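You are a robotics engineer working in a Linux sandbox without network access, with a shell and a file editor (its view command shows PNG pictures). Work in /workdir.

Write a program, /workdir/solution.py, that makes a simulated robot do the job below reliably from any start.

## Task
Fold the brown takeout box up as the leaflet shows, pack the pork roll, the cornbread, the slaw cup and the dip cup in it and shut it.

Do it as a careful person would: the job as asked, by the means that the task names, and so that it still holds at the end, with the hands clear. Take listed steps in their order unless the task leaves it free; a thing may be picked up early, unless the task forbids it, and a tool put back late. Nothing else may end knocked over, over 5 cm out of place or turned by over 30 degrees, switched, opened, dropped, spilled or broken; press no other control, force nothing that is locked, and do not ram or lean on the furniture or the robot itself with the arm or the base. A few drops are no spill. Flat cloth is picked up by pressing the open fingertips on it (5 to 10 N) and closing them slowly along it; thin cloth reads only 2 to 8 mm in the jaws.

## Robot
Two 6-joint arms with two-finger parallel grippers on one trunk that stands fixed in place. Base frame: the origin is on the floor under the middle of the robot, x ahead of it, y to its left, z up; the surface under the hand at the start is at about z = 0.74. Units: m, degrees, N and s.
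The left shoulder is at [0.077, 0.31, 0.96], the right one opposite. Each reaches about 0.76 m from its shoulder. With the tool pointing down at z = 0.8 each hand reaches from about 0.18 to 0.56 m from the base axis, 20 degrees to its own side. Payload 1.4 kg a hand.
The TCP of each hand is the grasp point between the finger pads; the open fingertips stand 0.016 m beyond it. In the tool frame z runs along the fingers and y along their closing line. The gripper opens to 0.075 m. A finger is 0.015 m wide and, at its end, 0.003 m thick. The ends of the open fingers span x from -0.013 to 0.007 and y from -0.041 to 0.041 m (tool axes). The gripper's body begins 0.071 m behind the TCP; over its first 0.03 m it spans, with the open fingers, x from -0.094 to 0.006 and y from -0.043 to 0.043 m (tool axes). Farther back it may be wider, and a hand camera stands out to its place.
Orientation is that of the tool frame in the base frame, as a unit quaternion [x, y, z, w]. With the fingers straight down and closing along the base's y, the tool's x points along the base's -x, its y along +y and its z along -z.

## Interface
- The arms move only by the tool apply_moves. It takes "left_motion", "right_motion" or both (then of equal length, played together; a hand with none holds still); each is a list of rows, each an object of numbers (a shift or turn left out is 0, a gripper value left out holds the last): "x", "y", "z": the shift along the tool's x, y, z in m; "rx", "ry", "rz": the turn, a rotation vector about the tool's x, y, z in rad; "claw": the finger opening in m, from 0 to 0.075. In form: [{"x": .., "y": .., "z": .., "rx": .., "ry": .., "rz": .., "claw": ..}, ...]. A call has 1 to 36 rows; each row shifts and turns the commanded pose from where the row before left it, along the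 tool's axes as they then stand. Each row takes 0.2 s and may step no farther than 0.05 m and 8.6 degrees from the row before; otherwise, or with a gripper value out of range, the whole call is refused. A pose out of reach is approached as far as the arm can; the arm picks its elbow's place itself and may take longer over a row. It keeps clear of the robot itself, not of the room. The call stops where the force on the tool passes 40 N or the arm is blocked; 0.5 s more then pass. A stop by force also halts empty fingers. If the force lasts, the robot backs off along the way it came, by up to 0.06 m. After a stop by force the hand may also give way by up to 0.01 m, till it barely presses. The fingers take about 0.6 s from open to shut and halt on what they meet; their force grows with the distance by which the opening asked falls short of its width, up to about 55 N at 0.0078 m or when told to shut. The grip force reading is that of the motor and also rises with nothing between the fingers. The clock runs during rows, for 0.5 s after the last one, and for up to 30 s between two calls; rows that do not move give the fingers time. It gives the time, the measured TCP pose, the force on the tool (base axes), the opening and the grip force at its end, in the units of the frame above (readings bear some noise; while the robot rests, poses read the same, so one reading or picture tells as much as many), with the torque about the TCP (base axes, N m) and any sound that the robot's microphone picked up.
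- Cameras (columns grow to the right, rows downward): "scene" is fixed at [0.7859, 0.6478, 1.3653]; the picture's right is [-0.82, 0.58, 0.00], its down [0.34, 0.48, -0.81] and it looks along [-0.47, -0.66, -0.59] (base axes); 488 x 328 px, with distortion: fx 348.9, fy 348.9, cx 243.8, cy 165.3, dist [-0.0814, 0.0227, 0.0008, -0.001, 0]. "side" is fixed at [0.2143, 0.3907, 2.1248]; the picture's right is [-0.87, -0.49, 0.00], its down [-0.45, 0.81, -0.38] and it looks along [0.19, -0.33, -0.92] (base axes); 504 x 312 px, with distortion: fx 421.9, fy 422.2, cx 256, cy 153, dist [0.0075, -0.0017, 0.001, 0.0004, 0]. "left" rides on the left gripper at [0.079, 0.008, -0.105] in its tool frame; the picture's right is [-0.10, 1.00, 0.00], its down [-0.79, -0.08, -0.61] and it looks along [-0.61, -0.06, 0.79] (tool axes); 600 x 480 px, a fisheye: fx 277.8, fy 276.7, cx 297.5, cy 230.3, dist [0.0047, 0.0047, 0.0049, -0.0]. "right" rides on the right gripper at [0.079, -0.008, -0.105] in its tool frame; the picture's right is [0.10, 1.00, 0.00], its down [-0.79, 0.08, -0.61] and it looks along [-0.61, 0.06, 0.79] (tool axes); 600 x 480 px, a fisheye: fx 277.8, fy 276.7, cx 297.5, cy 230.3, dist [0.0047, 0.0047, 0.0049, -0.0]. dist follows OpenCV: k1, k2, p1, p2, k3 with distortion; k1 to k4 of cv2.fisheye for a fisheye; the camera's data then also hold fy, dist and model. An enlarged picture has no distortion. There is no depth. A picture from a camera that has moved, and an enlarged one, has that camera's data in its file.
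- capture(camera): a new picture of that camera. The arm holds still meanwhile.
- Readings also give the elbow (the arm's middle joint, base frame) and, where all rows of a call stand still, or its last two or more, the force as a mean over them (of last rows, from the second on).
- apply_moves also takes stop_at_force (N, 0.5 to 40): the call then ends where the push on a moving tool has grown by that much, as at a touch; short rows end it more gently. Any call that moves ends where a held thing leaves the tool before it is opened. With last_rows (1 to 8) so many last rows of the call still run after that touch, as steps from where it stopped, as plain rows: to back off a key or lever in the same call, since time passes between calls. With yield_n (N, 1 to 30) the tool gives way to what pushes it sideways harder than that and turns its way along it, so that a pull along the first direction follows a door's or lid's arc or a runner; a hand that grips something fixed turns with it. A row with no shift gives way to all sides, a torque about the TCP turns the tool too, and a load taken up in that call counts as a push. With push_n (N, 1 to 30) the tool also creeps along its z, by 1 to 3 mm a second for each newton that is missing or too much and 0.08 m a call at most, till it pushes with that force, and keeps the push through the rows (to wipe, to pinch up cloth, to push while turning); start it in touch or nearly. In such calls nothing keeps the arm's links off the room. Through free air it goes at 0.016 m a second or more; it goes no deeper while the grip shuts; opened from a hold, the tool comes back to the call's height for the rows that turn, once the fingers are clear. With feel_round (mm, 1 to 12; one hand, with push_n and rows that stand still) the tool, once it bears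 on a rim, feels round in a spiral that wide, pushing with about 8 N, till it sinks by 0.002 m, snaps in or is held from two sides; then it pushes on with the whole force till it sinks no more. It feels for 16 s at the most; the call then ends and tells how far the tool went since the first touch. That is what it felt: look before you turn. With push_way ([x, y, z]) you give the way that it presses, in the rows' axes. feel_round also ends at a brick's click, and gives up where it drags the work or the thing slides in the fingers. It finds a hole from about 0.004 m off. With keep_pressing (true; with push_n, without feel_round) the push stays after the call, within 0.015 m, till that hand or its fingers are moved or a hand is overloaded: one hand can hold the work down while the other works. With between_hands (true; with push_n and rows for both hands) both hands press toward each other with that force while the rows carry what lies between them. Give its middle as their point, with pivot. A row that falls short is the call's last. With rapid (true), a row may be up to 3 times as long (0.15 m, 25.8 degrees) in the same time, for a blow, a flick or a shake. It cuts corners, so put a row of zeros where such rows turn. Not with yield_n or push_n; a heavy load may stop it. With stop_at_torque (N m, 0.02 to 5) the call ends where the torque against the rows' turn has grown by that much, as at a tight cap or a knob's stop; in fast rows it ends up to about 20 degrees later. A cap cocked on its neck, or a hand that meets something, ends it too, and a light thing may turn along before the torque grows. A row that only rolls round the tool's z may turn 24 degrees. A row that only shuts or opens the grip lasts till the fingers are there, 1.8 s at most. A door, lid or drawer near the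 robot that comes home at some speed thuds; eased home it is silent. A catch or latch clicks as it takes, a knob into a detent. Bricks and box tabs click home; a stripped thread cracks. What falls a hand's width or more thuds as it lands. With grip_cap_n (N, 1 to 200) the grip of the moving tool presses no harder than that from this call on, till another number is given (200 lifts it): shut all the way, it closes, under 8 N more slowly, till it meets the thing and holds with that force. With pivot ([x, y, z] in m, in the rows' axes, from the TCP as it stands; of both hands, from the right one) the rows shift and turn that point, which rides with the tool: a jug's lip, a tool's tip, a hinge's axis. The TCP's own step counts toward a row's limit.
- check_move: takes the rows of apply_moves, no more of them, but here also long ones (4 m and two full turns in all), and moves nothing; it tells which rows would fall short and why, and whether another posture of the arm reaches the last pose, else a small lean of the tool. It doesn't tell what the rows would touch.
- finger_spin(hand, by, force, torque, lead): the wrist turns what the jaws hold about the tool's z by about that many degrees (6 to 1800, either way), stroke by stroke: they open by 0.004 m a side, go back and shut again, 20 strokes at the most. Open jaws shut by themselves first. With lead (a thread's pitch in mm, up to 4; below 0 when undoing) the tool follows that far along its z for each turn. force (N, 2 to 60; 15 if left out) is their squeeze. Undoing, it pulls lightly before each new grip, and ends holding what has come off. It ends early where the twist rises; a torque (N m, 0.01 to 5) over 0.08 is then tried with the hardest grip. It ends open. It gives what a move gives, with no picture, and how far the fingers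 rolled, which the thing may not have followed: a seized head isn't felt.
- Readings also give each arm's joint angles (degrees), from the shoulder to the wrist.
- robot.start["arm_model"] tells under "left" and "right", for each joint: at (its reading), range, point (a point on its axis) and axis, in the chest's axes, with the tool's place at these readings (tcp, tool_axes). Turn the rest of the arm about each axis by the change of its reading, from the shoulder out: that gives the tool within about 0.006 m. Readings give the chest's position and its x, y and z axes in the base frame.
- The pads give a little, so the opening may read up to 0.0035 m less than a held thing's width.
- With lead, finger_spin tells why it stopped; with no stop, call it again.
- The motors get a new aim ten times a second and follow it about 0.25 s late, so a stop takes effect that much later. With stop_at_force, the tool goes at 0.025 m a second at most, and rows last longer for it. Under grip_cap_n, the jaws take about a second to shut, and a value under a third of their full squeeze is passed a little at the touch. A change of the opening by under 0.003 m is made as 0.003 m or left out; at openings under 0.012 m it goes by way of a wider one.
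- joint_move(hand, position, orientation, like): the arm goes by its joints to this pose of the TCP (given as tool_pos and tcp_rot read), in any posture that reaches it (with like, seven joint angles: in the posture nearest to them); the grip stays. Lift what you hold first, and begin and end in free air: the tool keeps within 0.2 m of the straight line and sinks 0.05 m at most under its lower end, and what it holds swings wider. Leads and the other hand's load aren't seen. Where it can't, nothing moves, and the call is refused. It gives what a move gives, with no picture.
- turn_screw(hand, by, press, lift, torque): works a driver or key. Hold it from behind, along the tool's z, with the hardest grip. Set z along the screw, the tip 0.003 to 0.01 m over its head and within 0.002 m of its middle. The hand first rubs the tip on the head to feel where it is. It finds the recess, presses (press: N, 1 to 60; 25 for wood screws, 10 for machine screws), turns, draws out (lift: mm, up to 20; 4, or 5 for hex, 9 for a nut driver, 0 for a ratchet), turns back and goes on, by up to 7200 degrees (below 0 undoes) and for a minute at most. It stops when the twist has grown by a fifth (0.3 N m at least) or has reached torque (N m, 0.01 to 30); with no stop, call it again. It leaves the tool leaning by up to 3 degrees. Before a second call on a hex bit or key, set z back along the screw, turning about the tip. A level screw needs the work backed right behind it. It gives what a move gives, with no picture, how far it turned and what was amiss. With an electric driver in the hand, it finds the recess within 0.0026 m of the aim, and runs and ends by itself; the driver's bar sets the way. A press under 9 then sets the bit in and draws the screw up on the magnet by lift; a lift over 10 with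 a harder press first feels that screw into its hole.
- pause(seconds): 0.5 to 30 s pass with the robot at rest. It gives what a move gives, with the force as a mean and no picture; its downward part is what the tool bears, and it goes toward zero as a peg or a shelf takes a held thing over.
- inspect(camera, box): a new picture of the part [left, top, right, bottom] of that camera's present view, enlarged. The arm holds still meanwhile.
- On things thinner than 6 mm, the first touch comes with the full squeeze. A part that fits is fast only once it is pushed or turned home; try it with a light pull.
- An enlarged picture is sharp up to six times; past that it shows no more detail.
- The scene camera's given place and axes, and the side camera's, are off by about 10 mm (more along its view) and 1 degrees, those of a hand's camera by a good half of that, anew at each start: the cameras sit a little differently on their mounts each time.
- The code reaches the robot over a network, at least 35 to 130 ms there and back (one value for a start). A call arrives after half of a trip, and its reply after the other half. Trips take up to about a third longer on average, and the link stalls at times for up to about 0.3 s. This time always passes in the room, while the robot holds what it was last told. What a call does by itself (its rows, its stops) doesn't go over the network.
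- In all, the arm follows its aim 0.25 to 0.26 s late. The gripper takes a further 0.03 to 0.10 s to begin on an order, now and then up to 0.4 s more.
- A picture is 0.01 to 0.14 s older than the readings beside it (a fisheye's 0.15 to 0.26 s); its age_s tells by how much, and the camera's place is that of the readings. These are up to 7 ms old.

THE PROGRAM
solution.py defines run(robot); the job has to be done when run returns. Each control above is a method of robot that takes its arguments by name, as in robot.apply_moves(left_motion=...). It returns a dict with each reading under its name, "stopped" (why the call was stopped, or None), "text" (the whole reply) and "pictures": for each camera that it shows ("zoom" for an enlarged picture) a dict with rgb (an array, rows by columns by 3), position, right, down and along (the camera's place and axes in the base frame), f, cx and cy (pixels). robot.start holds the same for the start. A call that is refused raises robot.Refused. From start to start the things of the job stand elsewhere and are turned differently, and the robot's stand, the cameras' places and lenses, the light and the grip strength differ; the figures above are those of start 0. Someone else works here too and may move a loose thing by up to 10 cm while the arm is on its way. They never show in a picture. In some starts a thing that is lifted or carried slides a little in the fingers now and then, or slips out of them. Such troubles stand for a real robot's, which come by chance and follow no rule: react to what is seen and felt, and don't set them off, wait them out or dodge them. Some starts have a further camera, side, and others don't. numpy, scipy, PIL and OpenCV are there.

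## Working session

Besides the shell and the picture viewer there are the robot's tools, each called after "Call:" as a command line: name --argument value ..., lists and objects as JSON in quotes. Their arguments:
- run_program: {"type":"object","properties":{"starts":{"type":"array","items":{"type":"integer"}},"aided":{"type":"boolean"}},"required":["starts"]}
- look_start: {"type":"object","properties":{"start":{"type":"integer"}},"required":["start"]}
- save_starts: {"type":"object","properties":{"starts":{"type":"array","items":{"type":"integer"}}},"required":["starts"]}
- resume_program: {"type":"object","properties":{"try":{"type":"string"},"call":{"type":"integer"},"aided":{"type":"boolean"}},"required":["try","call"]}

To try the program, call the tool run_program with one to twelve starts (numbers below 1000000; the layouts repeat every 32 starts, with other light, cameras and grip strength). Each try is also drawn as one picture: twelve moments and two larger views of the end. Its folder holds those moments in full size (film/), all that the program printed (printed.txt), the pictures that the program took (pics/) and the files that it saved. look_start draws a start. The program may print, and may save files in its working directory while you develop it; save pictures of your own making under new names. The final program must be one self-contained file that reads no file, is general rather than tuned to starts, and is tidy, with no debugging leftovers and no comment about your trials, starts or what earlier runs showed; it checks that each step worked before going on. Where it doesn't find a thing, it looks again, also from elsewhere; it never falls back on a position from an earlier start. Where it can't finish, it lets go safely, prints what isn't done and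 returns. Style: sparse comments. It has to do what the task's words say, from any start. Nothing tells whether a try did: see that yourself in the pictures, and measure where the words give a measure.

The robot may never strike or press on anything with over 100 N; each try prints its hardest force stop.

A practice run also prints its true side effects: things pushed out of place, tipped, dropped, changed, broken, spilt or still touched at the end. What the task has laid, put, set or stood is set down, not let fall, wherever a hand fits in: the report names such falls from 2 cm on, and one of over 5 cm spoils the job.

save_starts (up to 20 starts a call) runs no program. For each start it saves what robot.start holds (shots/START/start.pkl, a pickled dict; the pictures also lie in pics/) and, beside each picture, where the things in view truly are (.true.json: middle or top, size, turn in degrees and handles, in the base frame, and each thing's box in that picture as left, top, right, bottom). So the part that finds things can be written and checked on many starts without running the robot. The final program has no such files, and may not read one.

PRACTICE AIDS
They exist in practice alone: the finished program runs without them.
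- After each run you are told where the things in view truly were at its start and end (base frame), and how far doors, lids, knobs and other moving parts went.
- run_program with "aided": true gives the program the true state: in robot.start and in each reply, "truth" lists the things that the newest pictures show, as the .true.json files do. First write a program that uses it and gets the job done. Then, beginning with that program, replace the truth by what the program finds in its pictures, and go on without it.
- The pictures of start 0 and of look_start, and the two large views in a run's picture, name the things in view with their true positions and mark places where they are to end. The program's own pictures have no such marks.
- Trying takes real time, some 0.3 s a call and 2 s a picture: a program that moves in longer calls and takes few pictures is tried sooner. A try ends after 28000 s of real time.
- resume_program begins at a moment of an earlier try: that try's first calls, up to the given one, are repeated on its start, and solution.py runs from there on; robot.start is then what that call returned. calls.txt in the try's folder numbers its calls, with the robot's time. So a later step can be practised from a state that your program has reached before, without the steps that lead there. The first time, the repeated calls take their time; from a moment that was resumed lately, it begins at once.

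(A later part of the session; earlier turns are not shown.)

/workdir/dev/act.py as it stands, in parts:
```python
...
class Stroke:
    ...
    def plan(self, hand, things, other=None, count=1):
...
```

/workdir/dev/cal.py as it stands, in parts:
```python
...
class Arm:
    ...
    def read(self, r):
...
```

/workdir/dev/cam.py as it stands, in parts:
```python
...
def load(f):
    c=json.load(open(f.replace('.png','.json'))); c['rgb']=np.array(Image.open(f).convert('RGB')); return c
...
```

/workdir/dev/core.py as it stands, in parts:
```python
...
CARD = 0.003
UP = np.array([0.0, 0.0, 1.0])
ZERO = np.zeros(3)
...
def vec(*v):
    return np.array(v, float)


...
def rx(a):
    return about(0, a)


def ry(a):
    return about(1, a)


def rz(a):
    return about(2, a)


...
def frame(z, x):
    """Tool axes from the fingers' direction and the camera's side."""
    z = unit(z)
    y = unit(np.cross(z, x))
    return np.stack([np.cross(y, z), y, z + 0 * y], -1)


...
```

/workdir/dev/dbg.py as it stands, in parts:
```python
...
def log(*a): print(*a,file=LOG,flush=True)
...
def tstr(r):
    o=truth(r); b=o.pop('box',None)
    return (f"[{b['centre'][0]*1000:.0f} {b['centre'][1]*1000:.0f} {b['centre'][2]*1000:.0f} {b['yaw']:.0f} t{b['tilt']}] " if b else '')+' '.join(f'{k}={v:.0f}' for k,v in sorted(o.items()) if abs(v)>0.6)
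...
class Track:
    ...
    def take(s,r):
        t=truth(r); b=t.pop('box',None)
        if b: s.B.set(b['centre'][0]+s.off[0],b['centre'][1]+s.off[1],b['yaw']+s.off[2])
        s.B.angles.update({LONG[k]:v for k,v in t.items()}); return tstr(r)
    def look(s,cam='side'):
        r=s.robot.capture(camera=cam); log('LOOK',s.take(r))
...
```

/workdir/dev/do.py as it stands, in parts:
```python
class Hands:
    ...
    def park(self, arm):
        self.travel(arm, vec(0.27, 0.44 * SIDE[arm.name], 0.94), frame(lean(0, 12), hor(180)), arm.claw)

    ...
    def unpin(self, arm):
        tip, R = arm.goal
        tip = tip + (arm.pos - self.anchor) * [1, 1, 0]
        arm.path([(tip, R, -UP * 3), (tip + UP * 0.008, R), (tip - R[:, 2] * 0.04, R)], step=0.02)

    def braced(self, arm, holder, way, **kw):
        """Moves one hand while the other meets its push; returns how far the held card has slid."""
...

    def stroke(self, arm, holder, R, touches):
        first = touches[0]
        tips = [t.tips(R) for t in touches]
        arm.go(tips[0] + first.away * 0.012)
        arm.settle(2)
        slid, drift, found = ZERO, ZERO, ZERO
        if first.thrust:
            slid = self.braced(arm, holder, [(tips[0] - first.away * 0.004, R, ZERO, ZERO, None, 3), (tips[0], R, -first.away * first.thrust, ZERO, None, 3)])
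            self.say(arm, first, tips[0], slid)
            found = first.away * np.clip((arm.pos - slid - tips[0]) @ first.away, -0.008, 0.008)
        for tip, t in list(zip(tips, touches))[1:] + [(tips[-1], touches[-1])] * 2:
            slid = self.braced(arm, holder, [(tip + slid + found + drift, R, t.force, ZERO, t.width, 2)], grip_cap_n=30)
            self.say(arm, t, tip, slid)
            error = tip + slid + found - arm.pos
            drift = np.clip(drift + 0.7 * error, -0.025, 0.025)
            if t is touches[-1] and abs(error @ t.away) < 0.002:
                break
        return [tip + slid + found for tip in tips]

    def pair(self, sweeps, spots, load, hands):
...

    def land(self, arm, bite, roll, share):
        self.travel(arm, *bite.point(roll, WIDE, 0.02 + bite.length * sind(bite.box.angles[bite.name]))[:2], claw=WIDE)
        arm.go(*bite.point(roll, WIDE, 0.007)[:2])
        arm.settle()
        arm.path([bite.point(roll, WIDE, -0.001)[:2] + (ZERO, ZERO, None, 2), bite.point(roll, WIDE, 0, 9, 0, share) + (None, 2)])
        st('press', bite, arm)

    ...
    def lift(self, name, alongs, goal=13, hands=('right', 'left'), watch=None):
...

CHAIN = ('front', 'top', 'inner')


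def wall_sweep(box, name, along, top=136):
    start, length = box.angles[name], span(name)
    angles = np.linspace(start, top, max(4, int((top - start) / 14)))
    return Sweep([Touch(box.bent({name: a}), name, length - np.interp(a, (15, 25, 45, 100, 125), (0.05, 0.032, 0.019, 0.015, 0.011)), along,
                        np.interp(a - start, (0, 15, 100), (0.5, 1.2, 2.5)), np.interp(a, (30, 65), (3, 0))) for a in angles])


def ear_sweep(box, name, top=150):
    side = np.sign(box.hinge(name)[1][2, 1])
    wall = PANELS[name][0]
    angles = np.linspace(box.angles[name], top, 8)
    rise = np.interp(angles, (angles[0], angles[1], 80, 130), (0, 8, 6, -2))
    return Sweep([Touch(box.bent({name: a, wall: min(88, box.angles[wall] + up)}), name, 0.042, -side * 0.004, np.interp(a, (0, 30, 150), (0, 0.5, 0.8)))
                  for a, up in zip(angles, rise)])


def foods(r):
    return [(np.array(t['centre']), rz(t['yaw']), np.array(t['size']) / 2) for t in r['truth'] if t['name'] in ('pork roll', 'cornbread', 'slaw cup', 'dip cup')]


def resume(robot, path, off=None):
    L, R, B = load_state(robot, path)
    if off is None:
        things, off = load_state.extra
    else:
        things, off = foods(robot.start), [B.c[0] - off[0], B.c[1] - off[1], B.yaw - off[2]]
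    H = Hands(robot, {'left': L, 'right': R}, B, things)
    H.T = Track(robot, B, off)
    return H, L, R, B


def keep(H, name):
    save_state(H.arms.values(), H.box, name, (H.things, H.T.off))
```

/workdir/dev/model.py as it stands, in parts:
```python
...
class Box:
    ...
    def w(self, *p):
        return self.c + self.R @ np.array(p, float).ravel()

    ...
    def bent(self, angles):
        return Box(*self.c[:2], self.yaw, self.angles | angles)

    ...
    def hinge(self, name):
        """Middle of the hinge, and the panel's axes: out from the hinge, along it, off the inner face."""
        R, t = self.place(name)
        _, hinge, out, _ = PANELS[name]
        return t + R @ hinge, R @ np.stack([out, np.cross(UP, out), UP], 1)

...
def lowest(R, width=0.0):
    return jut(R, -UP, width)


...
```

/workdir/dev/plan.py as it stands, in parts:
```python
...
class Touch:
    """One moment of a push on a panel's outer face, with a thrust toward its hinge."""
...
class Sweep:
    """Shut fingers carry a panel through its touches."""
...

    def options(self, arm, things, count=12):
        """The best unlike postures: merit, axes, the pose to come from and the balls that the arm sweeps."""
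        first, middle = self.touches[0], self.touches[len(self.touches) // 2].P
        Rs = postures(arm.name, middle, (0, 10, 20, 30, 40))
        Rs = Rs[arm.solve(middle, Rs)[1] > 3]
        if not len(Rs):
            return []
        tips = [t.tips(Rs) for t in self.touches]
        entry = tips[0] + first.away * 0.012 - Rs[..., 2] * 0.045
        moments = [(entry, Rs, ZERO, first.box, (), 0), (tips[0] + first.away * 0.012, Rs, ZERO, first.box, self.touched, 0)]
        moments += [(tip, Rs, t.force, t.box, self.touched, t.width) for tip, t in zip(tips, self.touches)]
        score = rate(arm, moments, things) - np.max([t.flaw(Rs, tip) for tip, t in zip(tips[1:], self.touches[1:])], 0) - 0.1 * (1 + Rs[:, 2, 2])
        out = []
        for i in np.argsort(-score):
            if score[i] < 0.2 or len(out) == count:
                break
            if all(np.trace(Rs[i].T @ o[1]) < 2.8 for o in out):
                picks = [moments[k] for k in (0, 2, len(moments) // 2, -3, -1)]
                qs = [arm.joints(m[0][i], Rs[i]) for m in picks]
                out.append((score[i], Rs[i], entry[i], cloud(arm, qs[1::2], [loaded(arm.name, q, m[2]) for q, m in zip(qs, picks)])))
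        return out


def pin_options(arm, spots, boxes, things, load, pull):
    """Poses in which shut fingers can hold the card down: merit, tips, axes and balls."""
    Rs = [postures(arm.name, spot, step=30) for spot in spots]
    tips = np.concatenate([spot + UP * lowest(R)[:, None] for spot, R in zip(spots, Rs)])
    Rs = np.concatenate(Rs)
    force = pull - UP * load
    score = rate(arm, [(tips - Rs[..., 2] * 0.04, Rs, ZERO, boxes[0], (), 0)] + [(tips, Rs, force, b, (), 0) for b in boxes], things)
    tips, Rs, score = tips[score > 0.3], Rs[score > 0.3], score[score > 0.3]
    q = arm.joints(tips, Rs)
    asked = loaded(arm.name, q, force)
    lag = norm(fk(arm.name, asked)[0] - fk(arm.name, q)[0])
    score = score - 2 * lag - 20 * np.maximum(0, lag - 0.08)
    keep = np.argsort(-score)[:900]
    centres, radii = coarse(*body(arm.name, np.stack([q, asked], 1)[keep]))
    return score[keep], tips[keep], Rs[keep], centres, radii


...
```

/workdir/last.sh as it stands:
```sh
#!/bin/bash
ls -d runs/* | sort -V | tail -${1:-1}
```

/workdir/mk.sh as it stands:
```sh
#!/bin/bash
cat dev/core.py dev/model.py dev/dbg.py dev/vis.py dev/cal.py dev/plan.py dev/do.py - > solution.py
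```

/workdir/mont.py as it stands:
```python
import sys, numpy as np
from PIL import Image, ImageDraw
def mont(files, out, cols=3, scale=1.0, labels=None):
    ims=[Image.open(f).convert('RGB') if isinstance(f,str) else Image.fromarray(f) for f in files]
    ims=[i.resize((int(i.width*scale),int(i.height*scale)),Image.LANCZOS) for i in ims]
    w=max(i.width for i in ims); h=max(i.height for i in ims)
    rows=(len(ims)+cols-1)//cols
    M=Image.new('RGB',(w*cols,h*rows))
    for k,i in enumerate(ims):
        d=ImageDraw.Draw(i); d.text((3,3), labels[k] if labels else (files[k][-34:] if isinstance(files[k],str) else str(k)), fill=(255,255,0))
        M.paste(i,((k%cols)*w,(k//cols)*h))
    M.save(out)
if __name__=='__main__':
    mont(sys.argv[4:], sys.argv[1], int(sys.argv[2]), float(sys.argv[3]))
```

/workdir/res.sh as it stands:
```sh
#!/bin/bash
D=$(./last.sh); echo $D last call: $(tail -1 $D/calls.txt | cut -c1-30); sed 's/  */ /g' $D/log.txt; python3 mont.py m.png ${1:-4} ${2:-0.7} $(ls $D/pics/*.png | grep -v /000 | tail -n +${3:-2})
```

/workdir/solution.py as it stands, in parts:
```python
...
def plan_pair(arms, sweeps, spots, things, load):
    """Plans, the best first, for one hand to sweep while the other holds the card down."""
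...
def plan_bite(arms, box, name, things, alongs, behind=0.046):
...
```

Call:
resume_program --try "054_start17" --call 115 --aided true

```text
start 17: the program ran to its end; ended at 432 s after 106 calls; force stops 0; side effects: none; picture: runs/055_start17/film.png
truly, at the start (base frame, m): brown takeout box middle [0.412, -0.213, 0.741], turned 175.0 degrees; pork roll middle [0.495, 0.037, 0.759], turned -2.0 degrees; brown takeout box inside top [0.412, -0.215, 0.743], turned 175.0 degrees; cornbread middle [0.349, 0.072, 0.757], turned 54.0 degrees; slaw cup middle [0.577, 0.185, 0.76], turned -172.0 degrees; dip cup middle [0.459, 0.211, 0.756], turned 15.0 degrees; brown takeout box right side middle [0.285, -0.203, 0.741], turned to 0.0 degrees (shut 90.0, open 0.0); brown takeout box right front ear middle [0.294, -0.086, 0.741], turned to -0.0 degrees (shut 90.0, open 0.0); brown takeout box front wall middle [0.422, -0.095, 0.741], turned to -0.0 degrees (shut 90.0, open 0.0); brown takeout box wall top middle [0.424, -0.066, 0.741], turned to -0.0 degrees (shut 90.0, open 0.0); brown takeout box right back ear middle [0.275, -0.32, 0.741], turned to 0.0 degrees (shut 90.0, open 0.0); brown takeout box inner wall middle [0.426, -0.036, 0.741], turned to -0.0 degrees (shut 90.0, open 0.0); brown takeout box back wall middle [0.403, -0.331, 0.741], turned to -0.0 degrees (shut 90.0, open 0.0); brown takeout box left side middle [0.54, -0.223, 0.741], turned to 0.0 degrees (shut 90.0, open 0.0); brown takeout box left front ear middle [0.549, -0.106, 0.741], turned to -0.0 degrees (shut 90.0, open 0.0); brown takeout box right lid wing middle [0.276, -0.438, 0.741], turned to 0.0 degrees (shut 90.0, open 0.0)
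truly, at the end (base frame, m): brown takeout box middle [0.411, -0.212, 0.741], turned 176.0 degrees; pork roll middle [0.495, 0.037, 0.759], turned -2.0 degrees; brown takeout box inside top [0.411, -0.214, 0.743], turned 176.0 degrees; cornbread middle [0.349, 0.072, 0.757], turned 54.0 degrees; slaw cup middle [0.577, 0.185, 0.76], turned -172.0 degrees; dip cup middle [0.459, 0.211, 0.756], turned 15.0 degrees; brown takeout box right lid wing middle [0.277, -0.437, 0.742], turned to 0.0 degrees (shut 90.0, open 0.0); brown takeout box right back ear middle [0.323, -0.296, 0.776], turned to 85.2 degrees (shut 90.0, open 0.0); brown takeout box lid middle [0.394, -0.442, 0.742], turned to -0.0 degrees (shut 90.0, open 0.0); brown takeout box lid flap middle [0.387, -0.551, 0.741], turned to 0.0 degrees (shut 90.0, open 0.0); brown takeout box back wall middle [0.403, -0.33, 0.742], turned to 0.0 degrees (shut 90.0, open 0.0); brown takeout box right side middle [0.302, -0.204, 0.767], turned to 72.2 degrees (shut 90.0, open 0.0); brown takeout box left back ear middle [0.487, -0.309, 0.776], turned to 83.4 degrees (shut 90.0, open 0.0); brown takeout box left lid wing middle [0.512, -0.454, 0.742], turned to 0.0 degrees (shut 90.0, open 0.0); brown takeout box right front ear middle [0.336, -0.116, 0.776], turned to 85.5 degrees (shut 90.0, open 0.0); brown takeout box left side middle [0.521, -0.22, 0.767], turned to 71.3 degrees (shut 90.0, open 0.0)
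truly, parts that move: brown takeout box right side turns from 90 (shut) to 0 (open) degrees: 0 at the start, 0 to 135.4 on the way, 72.2 at the end; brown takeout box right front ear turns from 90 (shut) to 0 (open) degrees: -0 at the start, -2.1 to 149.9 on the way, 85.5 at the end; brown takeout box front wall turns from 90 (shut) to 0 (open) degrees: -0 at the start, -0 to 0.5 on the way, 0.1 at the end; brown takeout box wall top turns from 90 (shut) to 0 (open) degrees: -0 at the start, -0 to 0.1 on the way, 0.1 at the end; brown takeout box right back ear turns from 90 (shut) to 0 (open) degrees: 0 at the start, -2.1 to 149.4 on the way, 85.2 at the end; brown takeout box inner wall turns from 90 (shut) to 0 (open) degrees: -0 at the start, -0 to -0 on the way, -0 at the end; brown takeout box back wall turns from 90 (shut) to 0 (open) degrees: -0 at the start, -0.4 to 0.1 on the way, 0 at the end; brown takeout box left side turns from 90 (shut) to 0 (open) degrees: 0 at the start, 0 to 135.1 on the way, 71.3 at the end
```

```bash
cd /workdir; ./res.sh 5 0.5
```

```text
runs/055_start17 last call: 221 432.2 s capture
plan 0.76 left near [46. 82. 90.] z [-0.1 0.5 -0.9] x [ 0.1 -0.9 -0.5] pin [-40. 0.] [ 0. -0.6 -0.8] t 6
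 near 16 err [-6. 4.3 0.6] push [-2.1 -1. 1.3] pin [ 1.9 -0.4] [409 -213 741 176 t0] lbe=-1 lfe=-1 ls=80 rs=12
 near 33 err [-2.5 3.6 -4.9] push [-2.7 -2.8 4.1] pin [ 1.7 -0.4] [409 -213 741 176 t0] lbe=-1 lfe=-1 ls=80 rs=18
 near 50 err [ 4.9 3.1 -6.6] push [-2.6 -4.1 6. ] pin [ 0.5 -0.2] [409 -213 741 176 t0] lbe=-1 lfe=-1 ls=80 rs=30
 near 67 err [3.7 2.3 2.9] push [-3.9 -1.5 1.2] pin [-0.1 -0.7] [409 -213 741 175 t0] lbe=-1 lfe=-1 ls=80 rs=54
 near 84 err [-9.3 3. 9.8] push [-4.2 -0.6 -1.4] pin [ 0.1 -0.7] [409 -213 741 175 t0] lbe=-1 lfe=-1 ls=80 rs=88
 near 102 err [-13.7 3.1 5.6] push [-3.8 -0.6 -2.1] pin [ 0.2 -0.7] [409 -213 741 175 t0] lbe=-1 lfe=-1 ls=80 rs=110
 near 119 err [-8.4 2.6 2.4] push [-3.7 -0.7 -2.8] pin [ 0.2 -0.7] [409 -213 741 175 t0] lbe=-1 lfe=-1 ls=80 rs=121
 near 136 err [-5.5 1.2 0.9] push [-3.3 -0.9 -3.4] pin [-0.2 -0.4] [409 -213 741 175 t0] lbe=-1 lfe=-1 ls=80 rs=135
LOOK [410 -213 741 175 t0] lbe=-1 ls=80 rbe=-1 rfe=-1 rs=80
plan 0.84 right near back ear [63. 95. 94.] z [-0.1 -0.2 -1. ] x [ 0.3 -1. 0.1] pin [ 50. -120.] [-0.2 -0. -1. ] t 1
 near back ear 20 err [ 4.2 -1.2 -1.4] push [-0.9 -0.6 -0.8] pin [ 0.2 -0. ] [410 -213 742 175 t0] lfe=-1 rbe=13 rfe=-1 rs=91
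 near back ear 42 err [ 3.9 0.2 -0.4] push [-1.1 -1. -1. ] pin [ 0.4 -0. ] [411 -212 742 176 t0] lfe=-1 rbe=30 rfe=-1 rs=94
 near back ear 64 err [ 0.9 -0.3 -0.3] push [-1. -1. -1.] pin [ 0.1 -0. ] [411 -212 742 176 t0] lfe=-1 rbe=59 rfe=-1 rs=92
 near back ear 85 err [-0.6 0.7 0.7] push [-0.7 -1.3 -1.7] pin [ 0. -0.1] [411 -212 742 176 t0] lfe=-1 rbe=83 rfe=-1 rs=88
 near back ear 107 err [-4.6 0.5 1.7] push [-0.2 -0.8 -0.7] pin [0.2 0.3] [411 -212 742 176 t0] lfe=-1 rbe=103 rfe=-1 rs=79
 near back ear 128 err [-0.5 1.1 0.6] push [ 0.1 -0.5 -0.8] pin [-0.4 -0.4] [411 -212 742 176 t0] lfe=-1 rbe=125 rfe=-1 rs=75
 near back ear 150 err [ 0.6 0.3 -0.3] push [ 0.2 -0.5 -1. ] pin [-0.3 -0.5] [411 -212 742 176 t0] lfe=-1 rbe=149 rfe=-1 rs=75
LOOK [411 -212 742 176 t0] lbe=-1 ls=80 rbe=85 rfe=-1 rs=74
plan 0.80 right far back ear [134. 94. 93.] z [-0.1 -0.6 -0.8] x [-0.4 -0.7 0.6] pin [ 50. -120.] [ 0. 0. -1.] t 1
 far back ear 20 err [ 0.6 -1.5 -2.2] push [1.2 1.8 1.4] pin [ 0.4 -0.2] [411 -212 742 176 t0] lbe=25 ls=85 rfe=-1 rs=74
 far back ear 42 err [-1. -0.7 -1.9] push [2.3 2. 2.2] pin [0.3 0.1] [411 -212 742 176 t0] lbe=41 ls=86 rfe=-1 rs=74
 far back ear 64 err [ 1. 0.7 -1. ] push [1.5 0.4 1.6] pin [0.2 0.2] [411 -212 742 176 t0] lbe=62 ls=86 rfe=-1 rs=74
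 far back ear 85 err [ 1.4 -0.3 -0.2] push [ 0.4 -0. 1.3] pin [0.5 0.5] [411 -212 742 176 t0] lbe=85 ls=82 rbe=85 rfe=-1 rs=74
 far back ear 107 err [ 2.4 -1.6 1.1] push [-0.3 0. 1.1] pin [0.6 0.5] [411 -212 742 176 t0] lbe=107 ls=78 rbe=85 rfe=-1 rs=74
 far back ear 128 err [-1.4 1. 1. ] push [-1.2 -0.9 0.1] pin [1.5 0.9] [411 -212 742 176 t0] lbe=126 lfe=-1 ls=75 rbe=85 rfe=-1 rs=74
 far back ear 150 err [-0.3 1.7 1.3] push [-1. -1.4 -0.7] pin [1.5 0.1] [411 -212 742 176 t0] lbe=145 lfe=-1 ls=72 rbe=85 rfe=-1 rs=74
LOOK [411 -212 742 176 t0] lbe=84 ls=72 rbe=85 rfe=-1 rs=74
plan 0.89 left near front ear [50. 94. 97.] z [-0.2 0.5 -0.9] x [0.7 0.7 0.2] pin [50. -0.] [-0.1 -0.3 -0.9] t 3
 near front ear 20 err [1.5 3.4 2.2] push [-0.8 0.3 -1.3] pin [ 0.2 -0.5] [411 -212 741 176 t0] lbe=84 lfe=-1 ls=72 rbe=85 rfe=16 rs=90
 near front ear 42 err [ 3.1 -1.4 -1.6] push [-1. 0.7 -1. ] pin [ 0. -0.6] [411 -212 741 176 t0] lbe=84 lfe=-1 ls=72 rbe=85 rfe=33 rs=92
 near front ear 64 err [ 3.6 -4. -3.2] push [-1.2 1.8 -1.5] pin [ 0. -0.9] [411 -212 741 176 t0] lbe=84 lfe=-1 ls=72 rbe=85 rfe=50 rs=92
 near front ear 85 err [ 1.1 -2.6 -2.4] push [-1.1 2.7 -2. ] pin [-0. -0.9] [411 -212 741 176 t0] lbe=84 lfe=-1 ls=72 rbe=85 rfe=81 rs=90
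 near front ear 107 err [-6.1 1.8 4.6] push [-0.4 2.8 -2.7] pin [-0.2 -0.8] [411 -212 741 176 t0] lbe=84 lfe=-1 ls=72 rbe=85 rfe=107 rs=78
 near front ear 128 err [-1.8 1.1 0.7] push [-0.4 3.2 -2.7] pin [-0.3 -0.7] [411 -212 741 176 t0] lbe=84 lfe=-1 ls=72 rbe=85 rfe=128 rs=74
 near front ear 150 err [-0.1 0.7 -0.3] push [-0.1 2.7 -2.5] pin [-0.4 -0.7] [411 -212 741 176 t0] lbe=84 lfe=-1 ls=72 rbe=85 rfe=150 rs=72
LOOK [411 -212 742 176 t0] lbe=84 ls=72 rbe=85 rfe=86 rs=72
plan 0.75 left far front ear [51. 86. 95.] z [-0.4 0.5 -0.8] x [ 0. -0.8 -0.6] pin [ 0. 60.] [-0.2 -0. -1. ] t 4
 far front ear 20 err [-0.7 0.1 -5.6] push [ 2.9 -1.6 3.6] pin [-0.1 -0.8] [411 -212 741 176 t0] lbe=84 lfe=12 ls=89 rbe=85 rfe=86 rs=72
 far front ear 42 err [-0.9 -1.4 -4. ] push [ 3.4 -1.6 4.5] pin [-0.1 -0.8] [411 -212 741 176 t0] lbe=84 lfe=24 ls=92 rbe=85 rfe=86 rs=72
 far front ear 64 err [-0.3 -2.5 -2.9] push [ 3.3 -1.3 4.8] pin [-0.1 -0.6] [411 -212 741 176 t0] lbe=84 lfe=45 ls=91 rbe=85 rfe=86 rs=72
 far front ear 85 err [0.9 1.6 1.1] push [ 1.4 -0.1 1.8] pin [ 0.1 -1. ] [411 -212 741 176 t0] lbe=84 lfe=77 ls=86 rbe=85 rfe=86 rs=72
 far front ear 107 err [-0.3 1.4 6.1] push [ 0.1 0.7 -0.4] pin [ 0.3 -0.9] [411 -212 741 176 t0] lbe=84 lfe=104 ls=78 rbe=85 rfe=86 rs=72
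 far front ear 128 err [ 0.5 -0.1 1.8] push [-0.2 0.6 -0.5] pin [ 0.3 -0.9] [411 -212 741 176 t0] lbe=84 lfe=125 ls=74 rbe=85 rfe=86 rs=72
 far front ear 150 err [-0.6 -0.1 1.5] push [-0.5 0.7 -0.8] pin [ 0.3 -0.7] [411 -212 741 176 t0] lbe=84 lfe=148 ls=71 rbe=85 rfe=86 rs=72
LOOK [411 -212 741 176 t0] lbe=83 ls=71 rbe=85 rfe=86 rs=72
```

```bash
cd /workdir
python3 - <<'E'
s=open('/workdir/dev/plan.py').read()
s=s.replace('''        Rs = postures(arm.name, middle, (0, 10, 20, 30, 40))
        Rs = Rs[arm''','''        Rs = self.postures(arm.name, middle)
        Rs = Rs[arm''')
s=s.replace('''    def options(self, arm, things, count=12):''','''    def postures(self, hand, middle):
        return postures(hand, middle, (0, 10, 20, 30, 40))

    def options(self, arm, things, count=12):''')
s=s.replace('''def pin_options(''','''CHAIN = ('front', 'top', 'inner')


class Straddle(Touch):
    """A touch by the inner one of the open fingers, with the other outside the front wall."""

    def tips(self, Rs):
        outward = Rs[..., 1] * np.sign(Rs[..., 1] @ -self.box.R[:, 1])[..., None]
        if sum(self.box.angles[n] for n in CHAIN) < 170:
            return super().tips(Rs) + outward * self.width / 2
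        return self.P + self.away * CARD / 2 + UP * lowest(Rs)[..., None] + outward * self.width / 2

    def flaw(self, Rs, tips):
        return 0 * tips[:, 0]


class Rollover(Sweep):
    """One finger carries the front wall up and the inner wall over; the other closes on the wall from outside."""

    def __init__(self, box, along):
        now = [box.angles[n] for n in CHAIN]
        steps = ((now, 0.008, 0, 0.3, 2.5), ((6, 15, 5), 0.02, 0, 0.7, 2.5), ((14, 24, 10), 0.03, 0, 1, 2), ((26, 33, 16), 0.035, 0, 1.5, 1),
                 ((42, 40, 22), 0.037, 0, 1.5, 0.5), ((58, 46, 26), 0.039, 0.03, 1.5, 0.5), ((74, 50, 30), 0.039, 0.06, 2, 0.8),
                 ((84, 56, 38), 0.039, 0.06, 2.5, 1), ((88, 64, 48), 0.039, 0.06, 3, 1), ((89, 72, 60), 0.039, 0.046, 3, 0),
                 ((90, 80, 72), 0.039, 0.032, 3, -1), ((90, 86, 82), 0.039, 0.019, 1, -2))
        touches = [Straddle(box.bent(dict(zip(CHAIN, np.maximum(state, now)))), 'inner', radius, along, force, thrust, width)
                   for state, radius, width, force, thrust in steps]
        super().__init__(touches, CHAIN + ('near front ear', 'far front ear'))

    def postures(self, hand, middle):
        yaw, roll, pitch = (a.ravel() for a in np.meshgrid((-8, 0, 8, 172, 180, 188), (-8, 0, 8), np.arange(-40, 41, 8.0)))
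        return self.touches[0].box.R @ rx(roll) @ ry(pitch) @ rz(yaw) @ frame(-UP, vec(1, 0, 0))


def pin_options(''')
open('/workdir/dev/plan.py','w').write(s)
s=open('/workdir/dev/do.py').read()
s=s.replace("CHAIN = ('front', 'top', 'inner')\n\n\n","")
s=s.replace("    def land(self",'''    def roll_front(self, hands=('left', 'right')):
        box = self.box
        spots = [box.w(x, y, CARD) for x in (-0.05, 0, 0.05) for y in (0.02, 0.06, 0.12)]
        arm, holder, sweep, R = self.pair([Rollover(box, along) for along in (-0.02, 0, 0.02)], spots, 10, hands)
        tips = self.stroke(arm, holder, R, sweep.touches, again=0)
        self.robot.capture(camera=arm.name); self.robot.capture(camera=holder.name)
        clamp = Straddle(box.bent(dict.fromkeys(CHAIN, 90)), 'inner', 0.039, (sweep.touches[0].P - box.c) @ box.hinge('inner')[1][:, 1], 0, 0, 0.009)
        tip = clamp.tips(R) + tips[-1] - sweep.touches[-1].tips(R)
        self.braced(arm, holder, [(tip, R, -UP * 2, ZERO, 0.0, 5)], grip_cap_n=30)
        log('clamp', arm.width, tstr(arm.last))
        self.robot.capture(camera=arm.name); self.robot.capture(camera=holder.name)
        return arm, holder, tip, R

    def land(self''')
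s=s.replace("def stroke(self, arm, holder, R, touches):","def stroke(self, arm, holder, R, touches, again=2):").replace("[(tips[-1], touches[-1])] * 2","[(tips[-1], touches[-1])] * again")
open('/workdir/dev/do.py','w').write(s)
E
./mk.sh <<'E'
def run(robot):
    H,L,R,B=resume(robot,'/workdir/runs/055_start17/s3.pkl')
    try:
        for n in ('near','far'):
            sw=Sweep([Touch(B.bent({n:a}),n,0.04,0,f) for a,f in ((B.angles[n],0),(80,0.5),(88,1),(94,2))])
            arm,holder,sweep,Rr=H.pair([sw],[B.w(x,y,CARD) for x in (-0.04,0.04) for y in (-0.13,-0.06,0)],8,('right','left'))
            tips=H.stroke(arm,holder,Rr,sweep.touches); robot.pause(seconds=3)
            H.braced(arm,holder,[(tips[0]+sweep.touches[0].away*0.01,Rr,ZERO,ZERO,None,4),(tips[0]+sweep.touches[0].away*0.01-Rr[:,2]*0.05,Rr)])
            H.T.take(arm.last); H.park(arm); H.unpin(holder); H.park(holder); H.T.look()
        keep(H,'s4')
        H.lift('inner',(-0.02,0,0.02),goal=6,hands=('left',),watch=CHAIN)
        keep(H,'s5')
        arm,holder,tip,Rr=H.roll_front()
        keep(H,'s6')
    except (Failed,AssertionError) as e:
        log('FAIL',e)
    robot.capture(camera='scene')
E
```

```text
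(no output)
```

Call:
resume_program --try "055_start17" --call 221 --aided true

```text
start 17: the program ran to its end; ended at 501 s after 35 calls; force stops 0; side effects: none; picture: runs/056_start17/film.png
truly, at the start (base frame, m): brown takeout box middle [0.412, -0.213, 0.741], turned 175.0 degrees; pork roll middle [0.495, 0.037, 0.759], turned -2.0 degrees; brown takeout box inside top [0.412, -0.215, 0.743], turned 175.0 degrees; cornbread middle [0.349, 0.072, 0.757], turned 54.0 degrees; slaw cup middle [0.577, 0.185, 0.76], turned -172.0 degrees; dip cup middle [0.459, 0.211, 0.756], turned 15.0 degrees; brown takeout box right side middle [0.285, -0.203, 0.741], turned to 0.0 degrees (shut 90.0, open 0.0); brown takeout box right front ear middle [0.294, -0.086, 0.741], turned to -0.0 degrees (shut 90.0, open 0.0); brown takeout box front wall middle [0.422, -0.095, 0.741], turned to -0.0 degrees (shut 90.0, open 0.0); brown takeout box wall top middle [0.424, -0.066, 0.741], turned to -0.0 degrees (shut 90.0, open 0.0); brown takeout box right back ear middle [0.275, -0.32, 0.741], turned to 0.0 degrees (shut 90.0, open 0.0); brown takeout box inner wall middle [0.426, -0.036, 0.741], turned to -0.0 degrees (shut 90.0, open 0.0); brown takeout box back wall middle [0.403, -0.331, 0.741], turned to -0.0 degrees (shut 90.0, open 0.0); brown takeout box left side middle [0.54, -0.223, 0.741], turned to 0.0 degrees (shut 90.0, open 0.0); brown takeout box left front ear middle [0.549, -0.106, 0.741], turned to -0.0 degrees (shut 90.0, open 0.0); brown takeout box right lid wing middle [0.276, -0.438, 0.741], turned to 0.0 degrees (shut 90.0, open 0.0)
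truly, at the end (base frame, m): brown takeout box middle [0.411, -0.212, 0.742], turned 176.0 degrees; pork roll middle [0.495, 0.037, 0.759], turned -2.0 degrees; brown takeout box inside top [0.411, -0.213, 0.743], turned 176.0 degrees; cornbread middle [0.349, 0.072, 0.757], turned 54.0 degrees; slaw cup middle [0.577, 0.185, 0.76], turned -172.0 degrees; dip cup middle [0.459, 0.211, 0.756], turned 15.0 degrees; brown takeout box right lid wing middle [0.277, -0.438, 0.742], turned to 0.0 degrees (shut 90.0, open 0.0); brown takeout box right back ear middle [0.328, -0.297, 0.772], turned to 85.1 degrees (shut 90.0, open 0.0); brown takeout box lid middle [0.395, -0.442, 0.741], turned to 0.0 degrees (shut 90.0, open 0.0); brown takeout box lid flap middle [0.387, -0.551, 0.741], turned to 0.0 degrees (shut 90.0, open 0.0); brown takeout box back wall middle [0.403, -0.33, 0.741], turned to -0.0 degrees (shut 90.0, open 0.0); brown takeout box right side middle [0.306, -0.204, 0.768], turned to 80.8 degrees (shut 90.0, open 0.0); brown takeout box left back ear middle [0.482, -0.308, 0.772], turned to 83.4 degrees (shut 90.0, open 0.0); brown takeout box left lid wing middle [0.512, -0.454, 0.742], turned to 0.0 degrees (shut 90.0, open 0.0); brown takeout box right front ear middle [0.341, -0.116, 0.772], turned to 85.4 degrees (shut 90.0, open 0.0); brown takeout box left side middle [0.517, -0.219, 0.768], turned to 80.7 degrees (shut 90.0, open 0.0)
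truly, parts that move: brown takeout box right side turns from 90 (shut) to 0 (open) degrees: 0 at the start, 0 to 135.4 on the way, 80.8 at the end; brown takeout box right front ear turns from 90 (shut) to 0 (open) degrees: -0 at the start, -2.1 to 149.9 on the way, 85.4 at the end; brown takeout box front wall turns from 90 (shut) to 0 (open) degrees: -0 at the start, -0 to 0.2 on the way, 0.1 at the end; brown takeout box wall top turns from 90 (shut) to 0 (open) degrees: -0 at the start, -0 to 0.2 on the way, 0.2 at the end; brown takeout box right back ear turns from 90 (shut) to 0 (open) degrees: 0 at the start, -2.1 to 149.4 on the way, 85.1 at the end; brown takeout box inner wall turns from 90 (shut) to 0 (open) degrees: -0 at the start, -0 to -0 on the way, -0 at the end; brown takeout box back wall turns from 90 (shut) to 0 (open) degrees: -0 at the start, -0.4 to 0.1 on the way, -0 at the end; brown takeout box left side turns from 90 (shut) to 0 (open) degrees: 0 at the start, 0 to 92 on the way, 80.7 at the end
```

```bash
cd /workdir; ./res.sh 4 0.7
```

```text
runs/056_start17 last call: 256 500.8 s capture
plan 0.73 right near [52. 96. 91.] z [-0.3 0. -0.9] x [-0.2 1. 0.1] pin [ 40. -130.] [ 0.3 0.6 -0.8] t 1
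 near 80 err [ 0.3 0.9 -0.4] push [-1.3 0.4 -2. ] pin [ 1. -0.1] [411 -212 742 176 t0] lbe=83 lfe=84 ls=71 rbe=85 rfe=86 rs=77
 near 88 err [ 0.8 -0. -0.6] push [-1.5 0.2 -1.4] pin [0.9 0.3] [411 -212 742 176 t0] lbe=83 lfe=84 ls=71 rbe=85 rfe=86 rs=84
 near 94 err [-1.5 -0.5 0.3] push [-2.6 0.5 -1.8] pin [1.6 0. ] [411 -212 741 176 t0] lbe=83 lfe=84 ls=71 rbe=85 rfe=86 rs=92
LOOK [411 -212 742 176 t0] lbe=83 ls=71 rbe=85 rfe=86 rs=81
plan 0.85 right far [51. 95. 88.] z [-0. -0.2 -1. ] x [ 0.1 -1. 0.2] pin [40. -0.] [-0.4 0.3 -0.9] t 1
 far 80 err [-0.2 -0.1 -3.8] push [0.6 0.6 1.8] pin [-0.2 -0.2] [411 -212 741 176 t0] lbe=83 lfe=84 ls=82 rbe=85 rfe=85 rs=81
 far 88 err [ 1.9 0. -3.3] push [1. 0.7 2.4] pin [-0.5 -0.5] [411 -212 741 176 t0] lbe=83 lfe=84 ls=91 rbe=85 rfe=85 rs=81
 far 94 err [-0.3 1.1 -2.5] push [2.3 0.7 2.9] pin [-1.2 -1.2] [411 -212 741 176 t0] lbe=83 lfe=84 ls=92 rbe=85 rfe=85 rs=81
LOOK [411 -212 742 176 t0] lbe=83 ls=81 rbe=85 rfe=85 rs=81
NIP inner 0 left -0.53 [-20. -40. 1. 28.] level -2.0
FAIL 
```

```bash
cd /workdir
./mk.sh <<'E'
def run(robot):
    H,L,R,B=resume(robot,'/workdir/runs/056_start17/s4.pkl')
    try:
        H.lift('inner',(-0.02,0,0.02),goal=6,watch=CHAIN)
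        keep(H,'s5')
        arm,holder,tip,Rr=H.roll_front()
        keep(H,'s6')
    except (Failed,AssertionError) as e:
        log('FAIL',e)
    robot.capture(camera='scene')
E
cat > t.py <<'E'
from solution import *
class Rb:
    start=pickle.load(open('shots/17/start.pkl','rb'))
rb=Rb(); rb.start['truth']=[]
H,L,R,B=resume(rb,'/workdir/runs/056_start17/s4.pkl')
print(H.things)
for a in (L,R): print(plan_bite([a],B,'inner',H.things,(-.02,0,.02),0.011))
B.angles['top']=8
spots = [B.w(x, y, CARD) for x in (-0.05, 0, 0.05) for y in (0.02, 0.06, 0.12)]
for a in (L,R):
  for p in plan_pair([a],[Rollover(B, along) for along in (-0.02, 0, 0.02)],spots,H.things,10)[:2]: print(a.name,p[0],p[3][:,2]@B.R,p[-3:])
E
python3 t.py
```

```text
[(array([0.5, 0. , 0.8]), array([[ 1.,  0.,  0.],
       [-0.,  1.,  0.],
       [ 0.,  0.,  1.]]), array([0.1, 0. , 0. ])), (array([0.3, 0.1, 0.8]), array([[ 0.6, -0.8,  0. ],
       [ 0.8,  0.6,  0. ],
       [ 0. ,  0. ,  1. ]]), array([0., 0., 0.])), (array([0.6, 0.2, 0.8]), array([[-1. ,  0.1,  0. ],
       [-0.1, -1. ,  0. ],
       [ 0. ,  0. ,  1. ]]), array([0., 0., 0.])), (array([0.5, 0.2, 0.8]), array([[ 1. , -0.3,  0. ],
       [ 0.3,  1. ,  0. ],
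       [ 0. ,  0. ,  1. ]]), array([0., 0., 0.]))]
(np.float64(-0.5312219982097546), <solution.Arm object at 0x7fb63c68ae40>, <solution.Bite object at 0x7fb65666c4d0>, array([-20., -40.,   1.,  28.]))
(np.float64(-0.04141384579241281), <solution.Arm object at 0x7fb656669090>, <solution.Bite object at 0x7fb63c7309e0>, array([ 20., -24.,   1.,  40.]))
left 0.9189483644119677 [-0.5 -0.  -0.8] (np.float32(0.08231118), np.float64(0.9848048096156425), np.float64(0.9605279512590355))
left 0.535324450619458 [-0.6 -0.1 -0.8] (np.float32(0.055215728), np.float64(0.6193490503063759), np.float64(0.9605279512590355))
right -1.3673153008717478 [-0.  -0.1 -1. ] (np.float32(0.0139240585), np.float64(0.3182773945585698), np.float64(-0.13025810923220252))
right -1.692432442713105 [-0.  -0.1 -1. ] (np.float32(0.005111724), np.float64(0.2586555203155488), np.float64(-0.1698839629066594))
```

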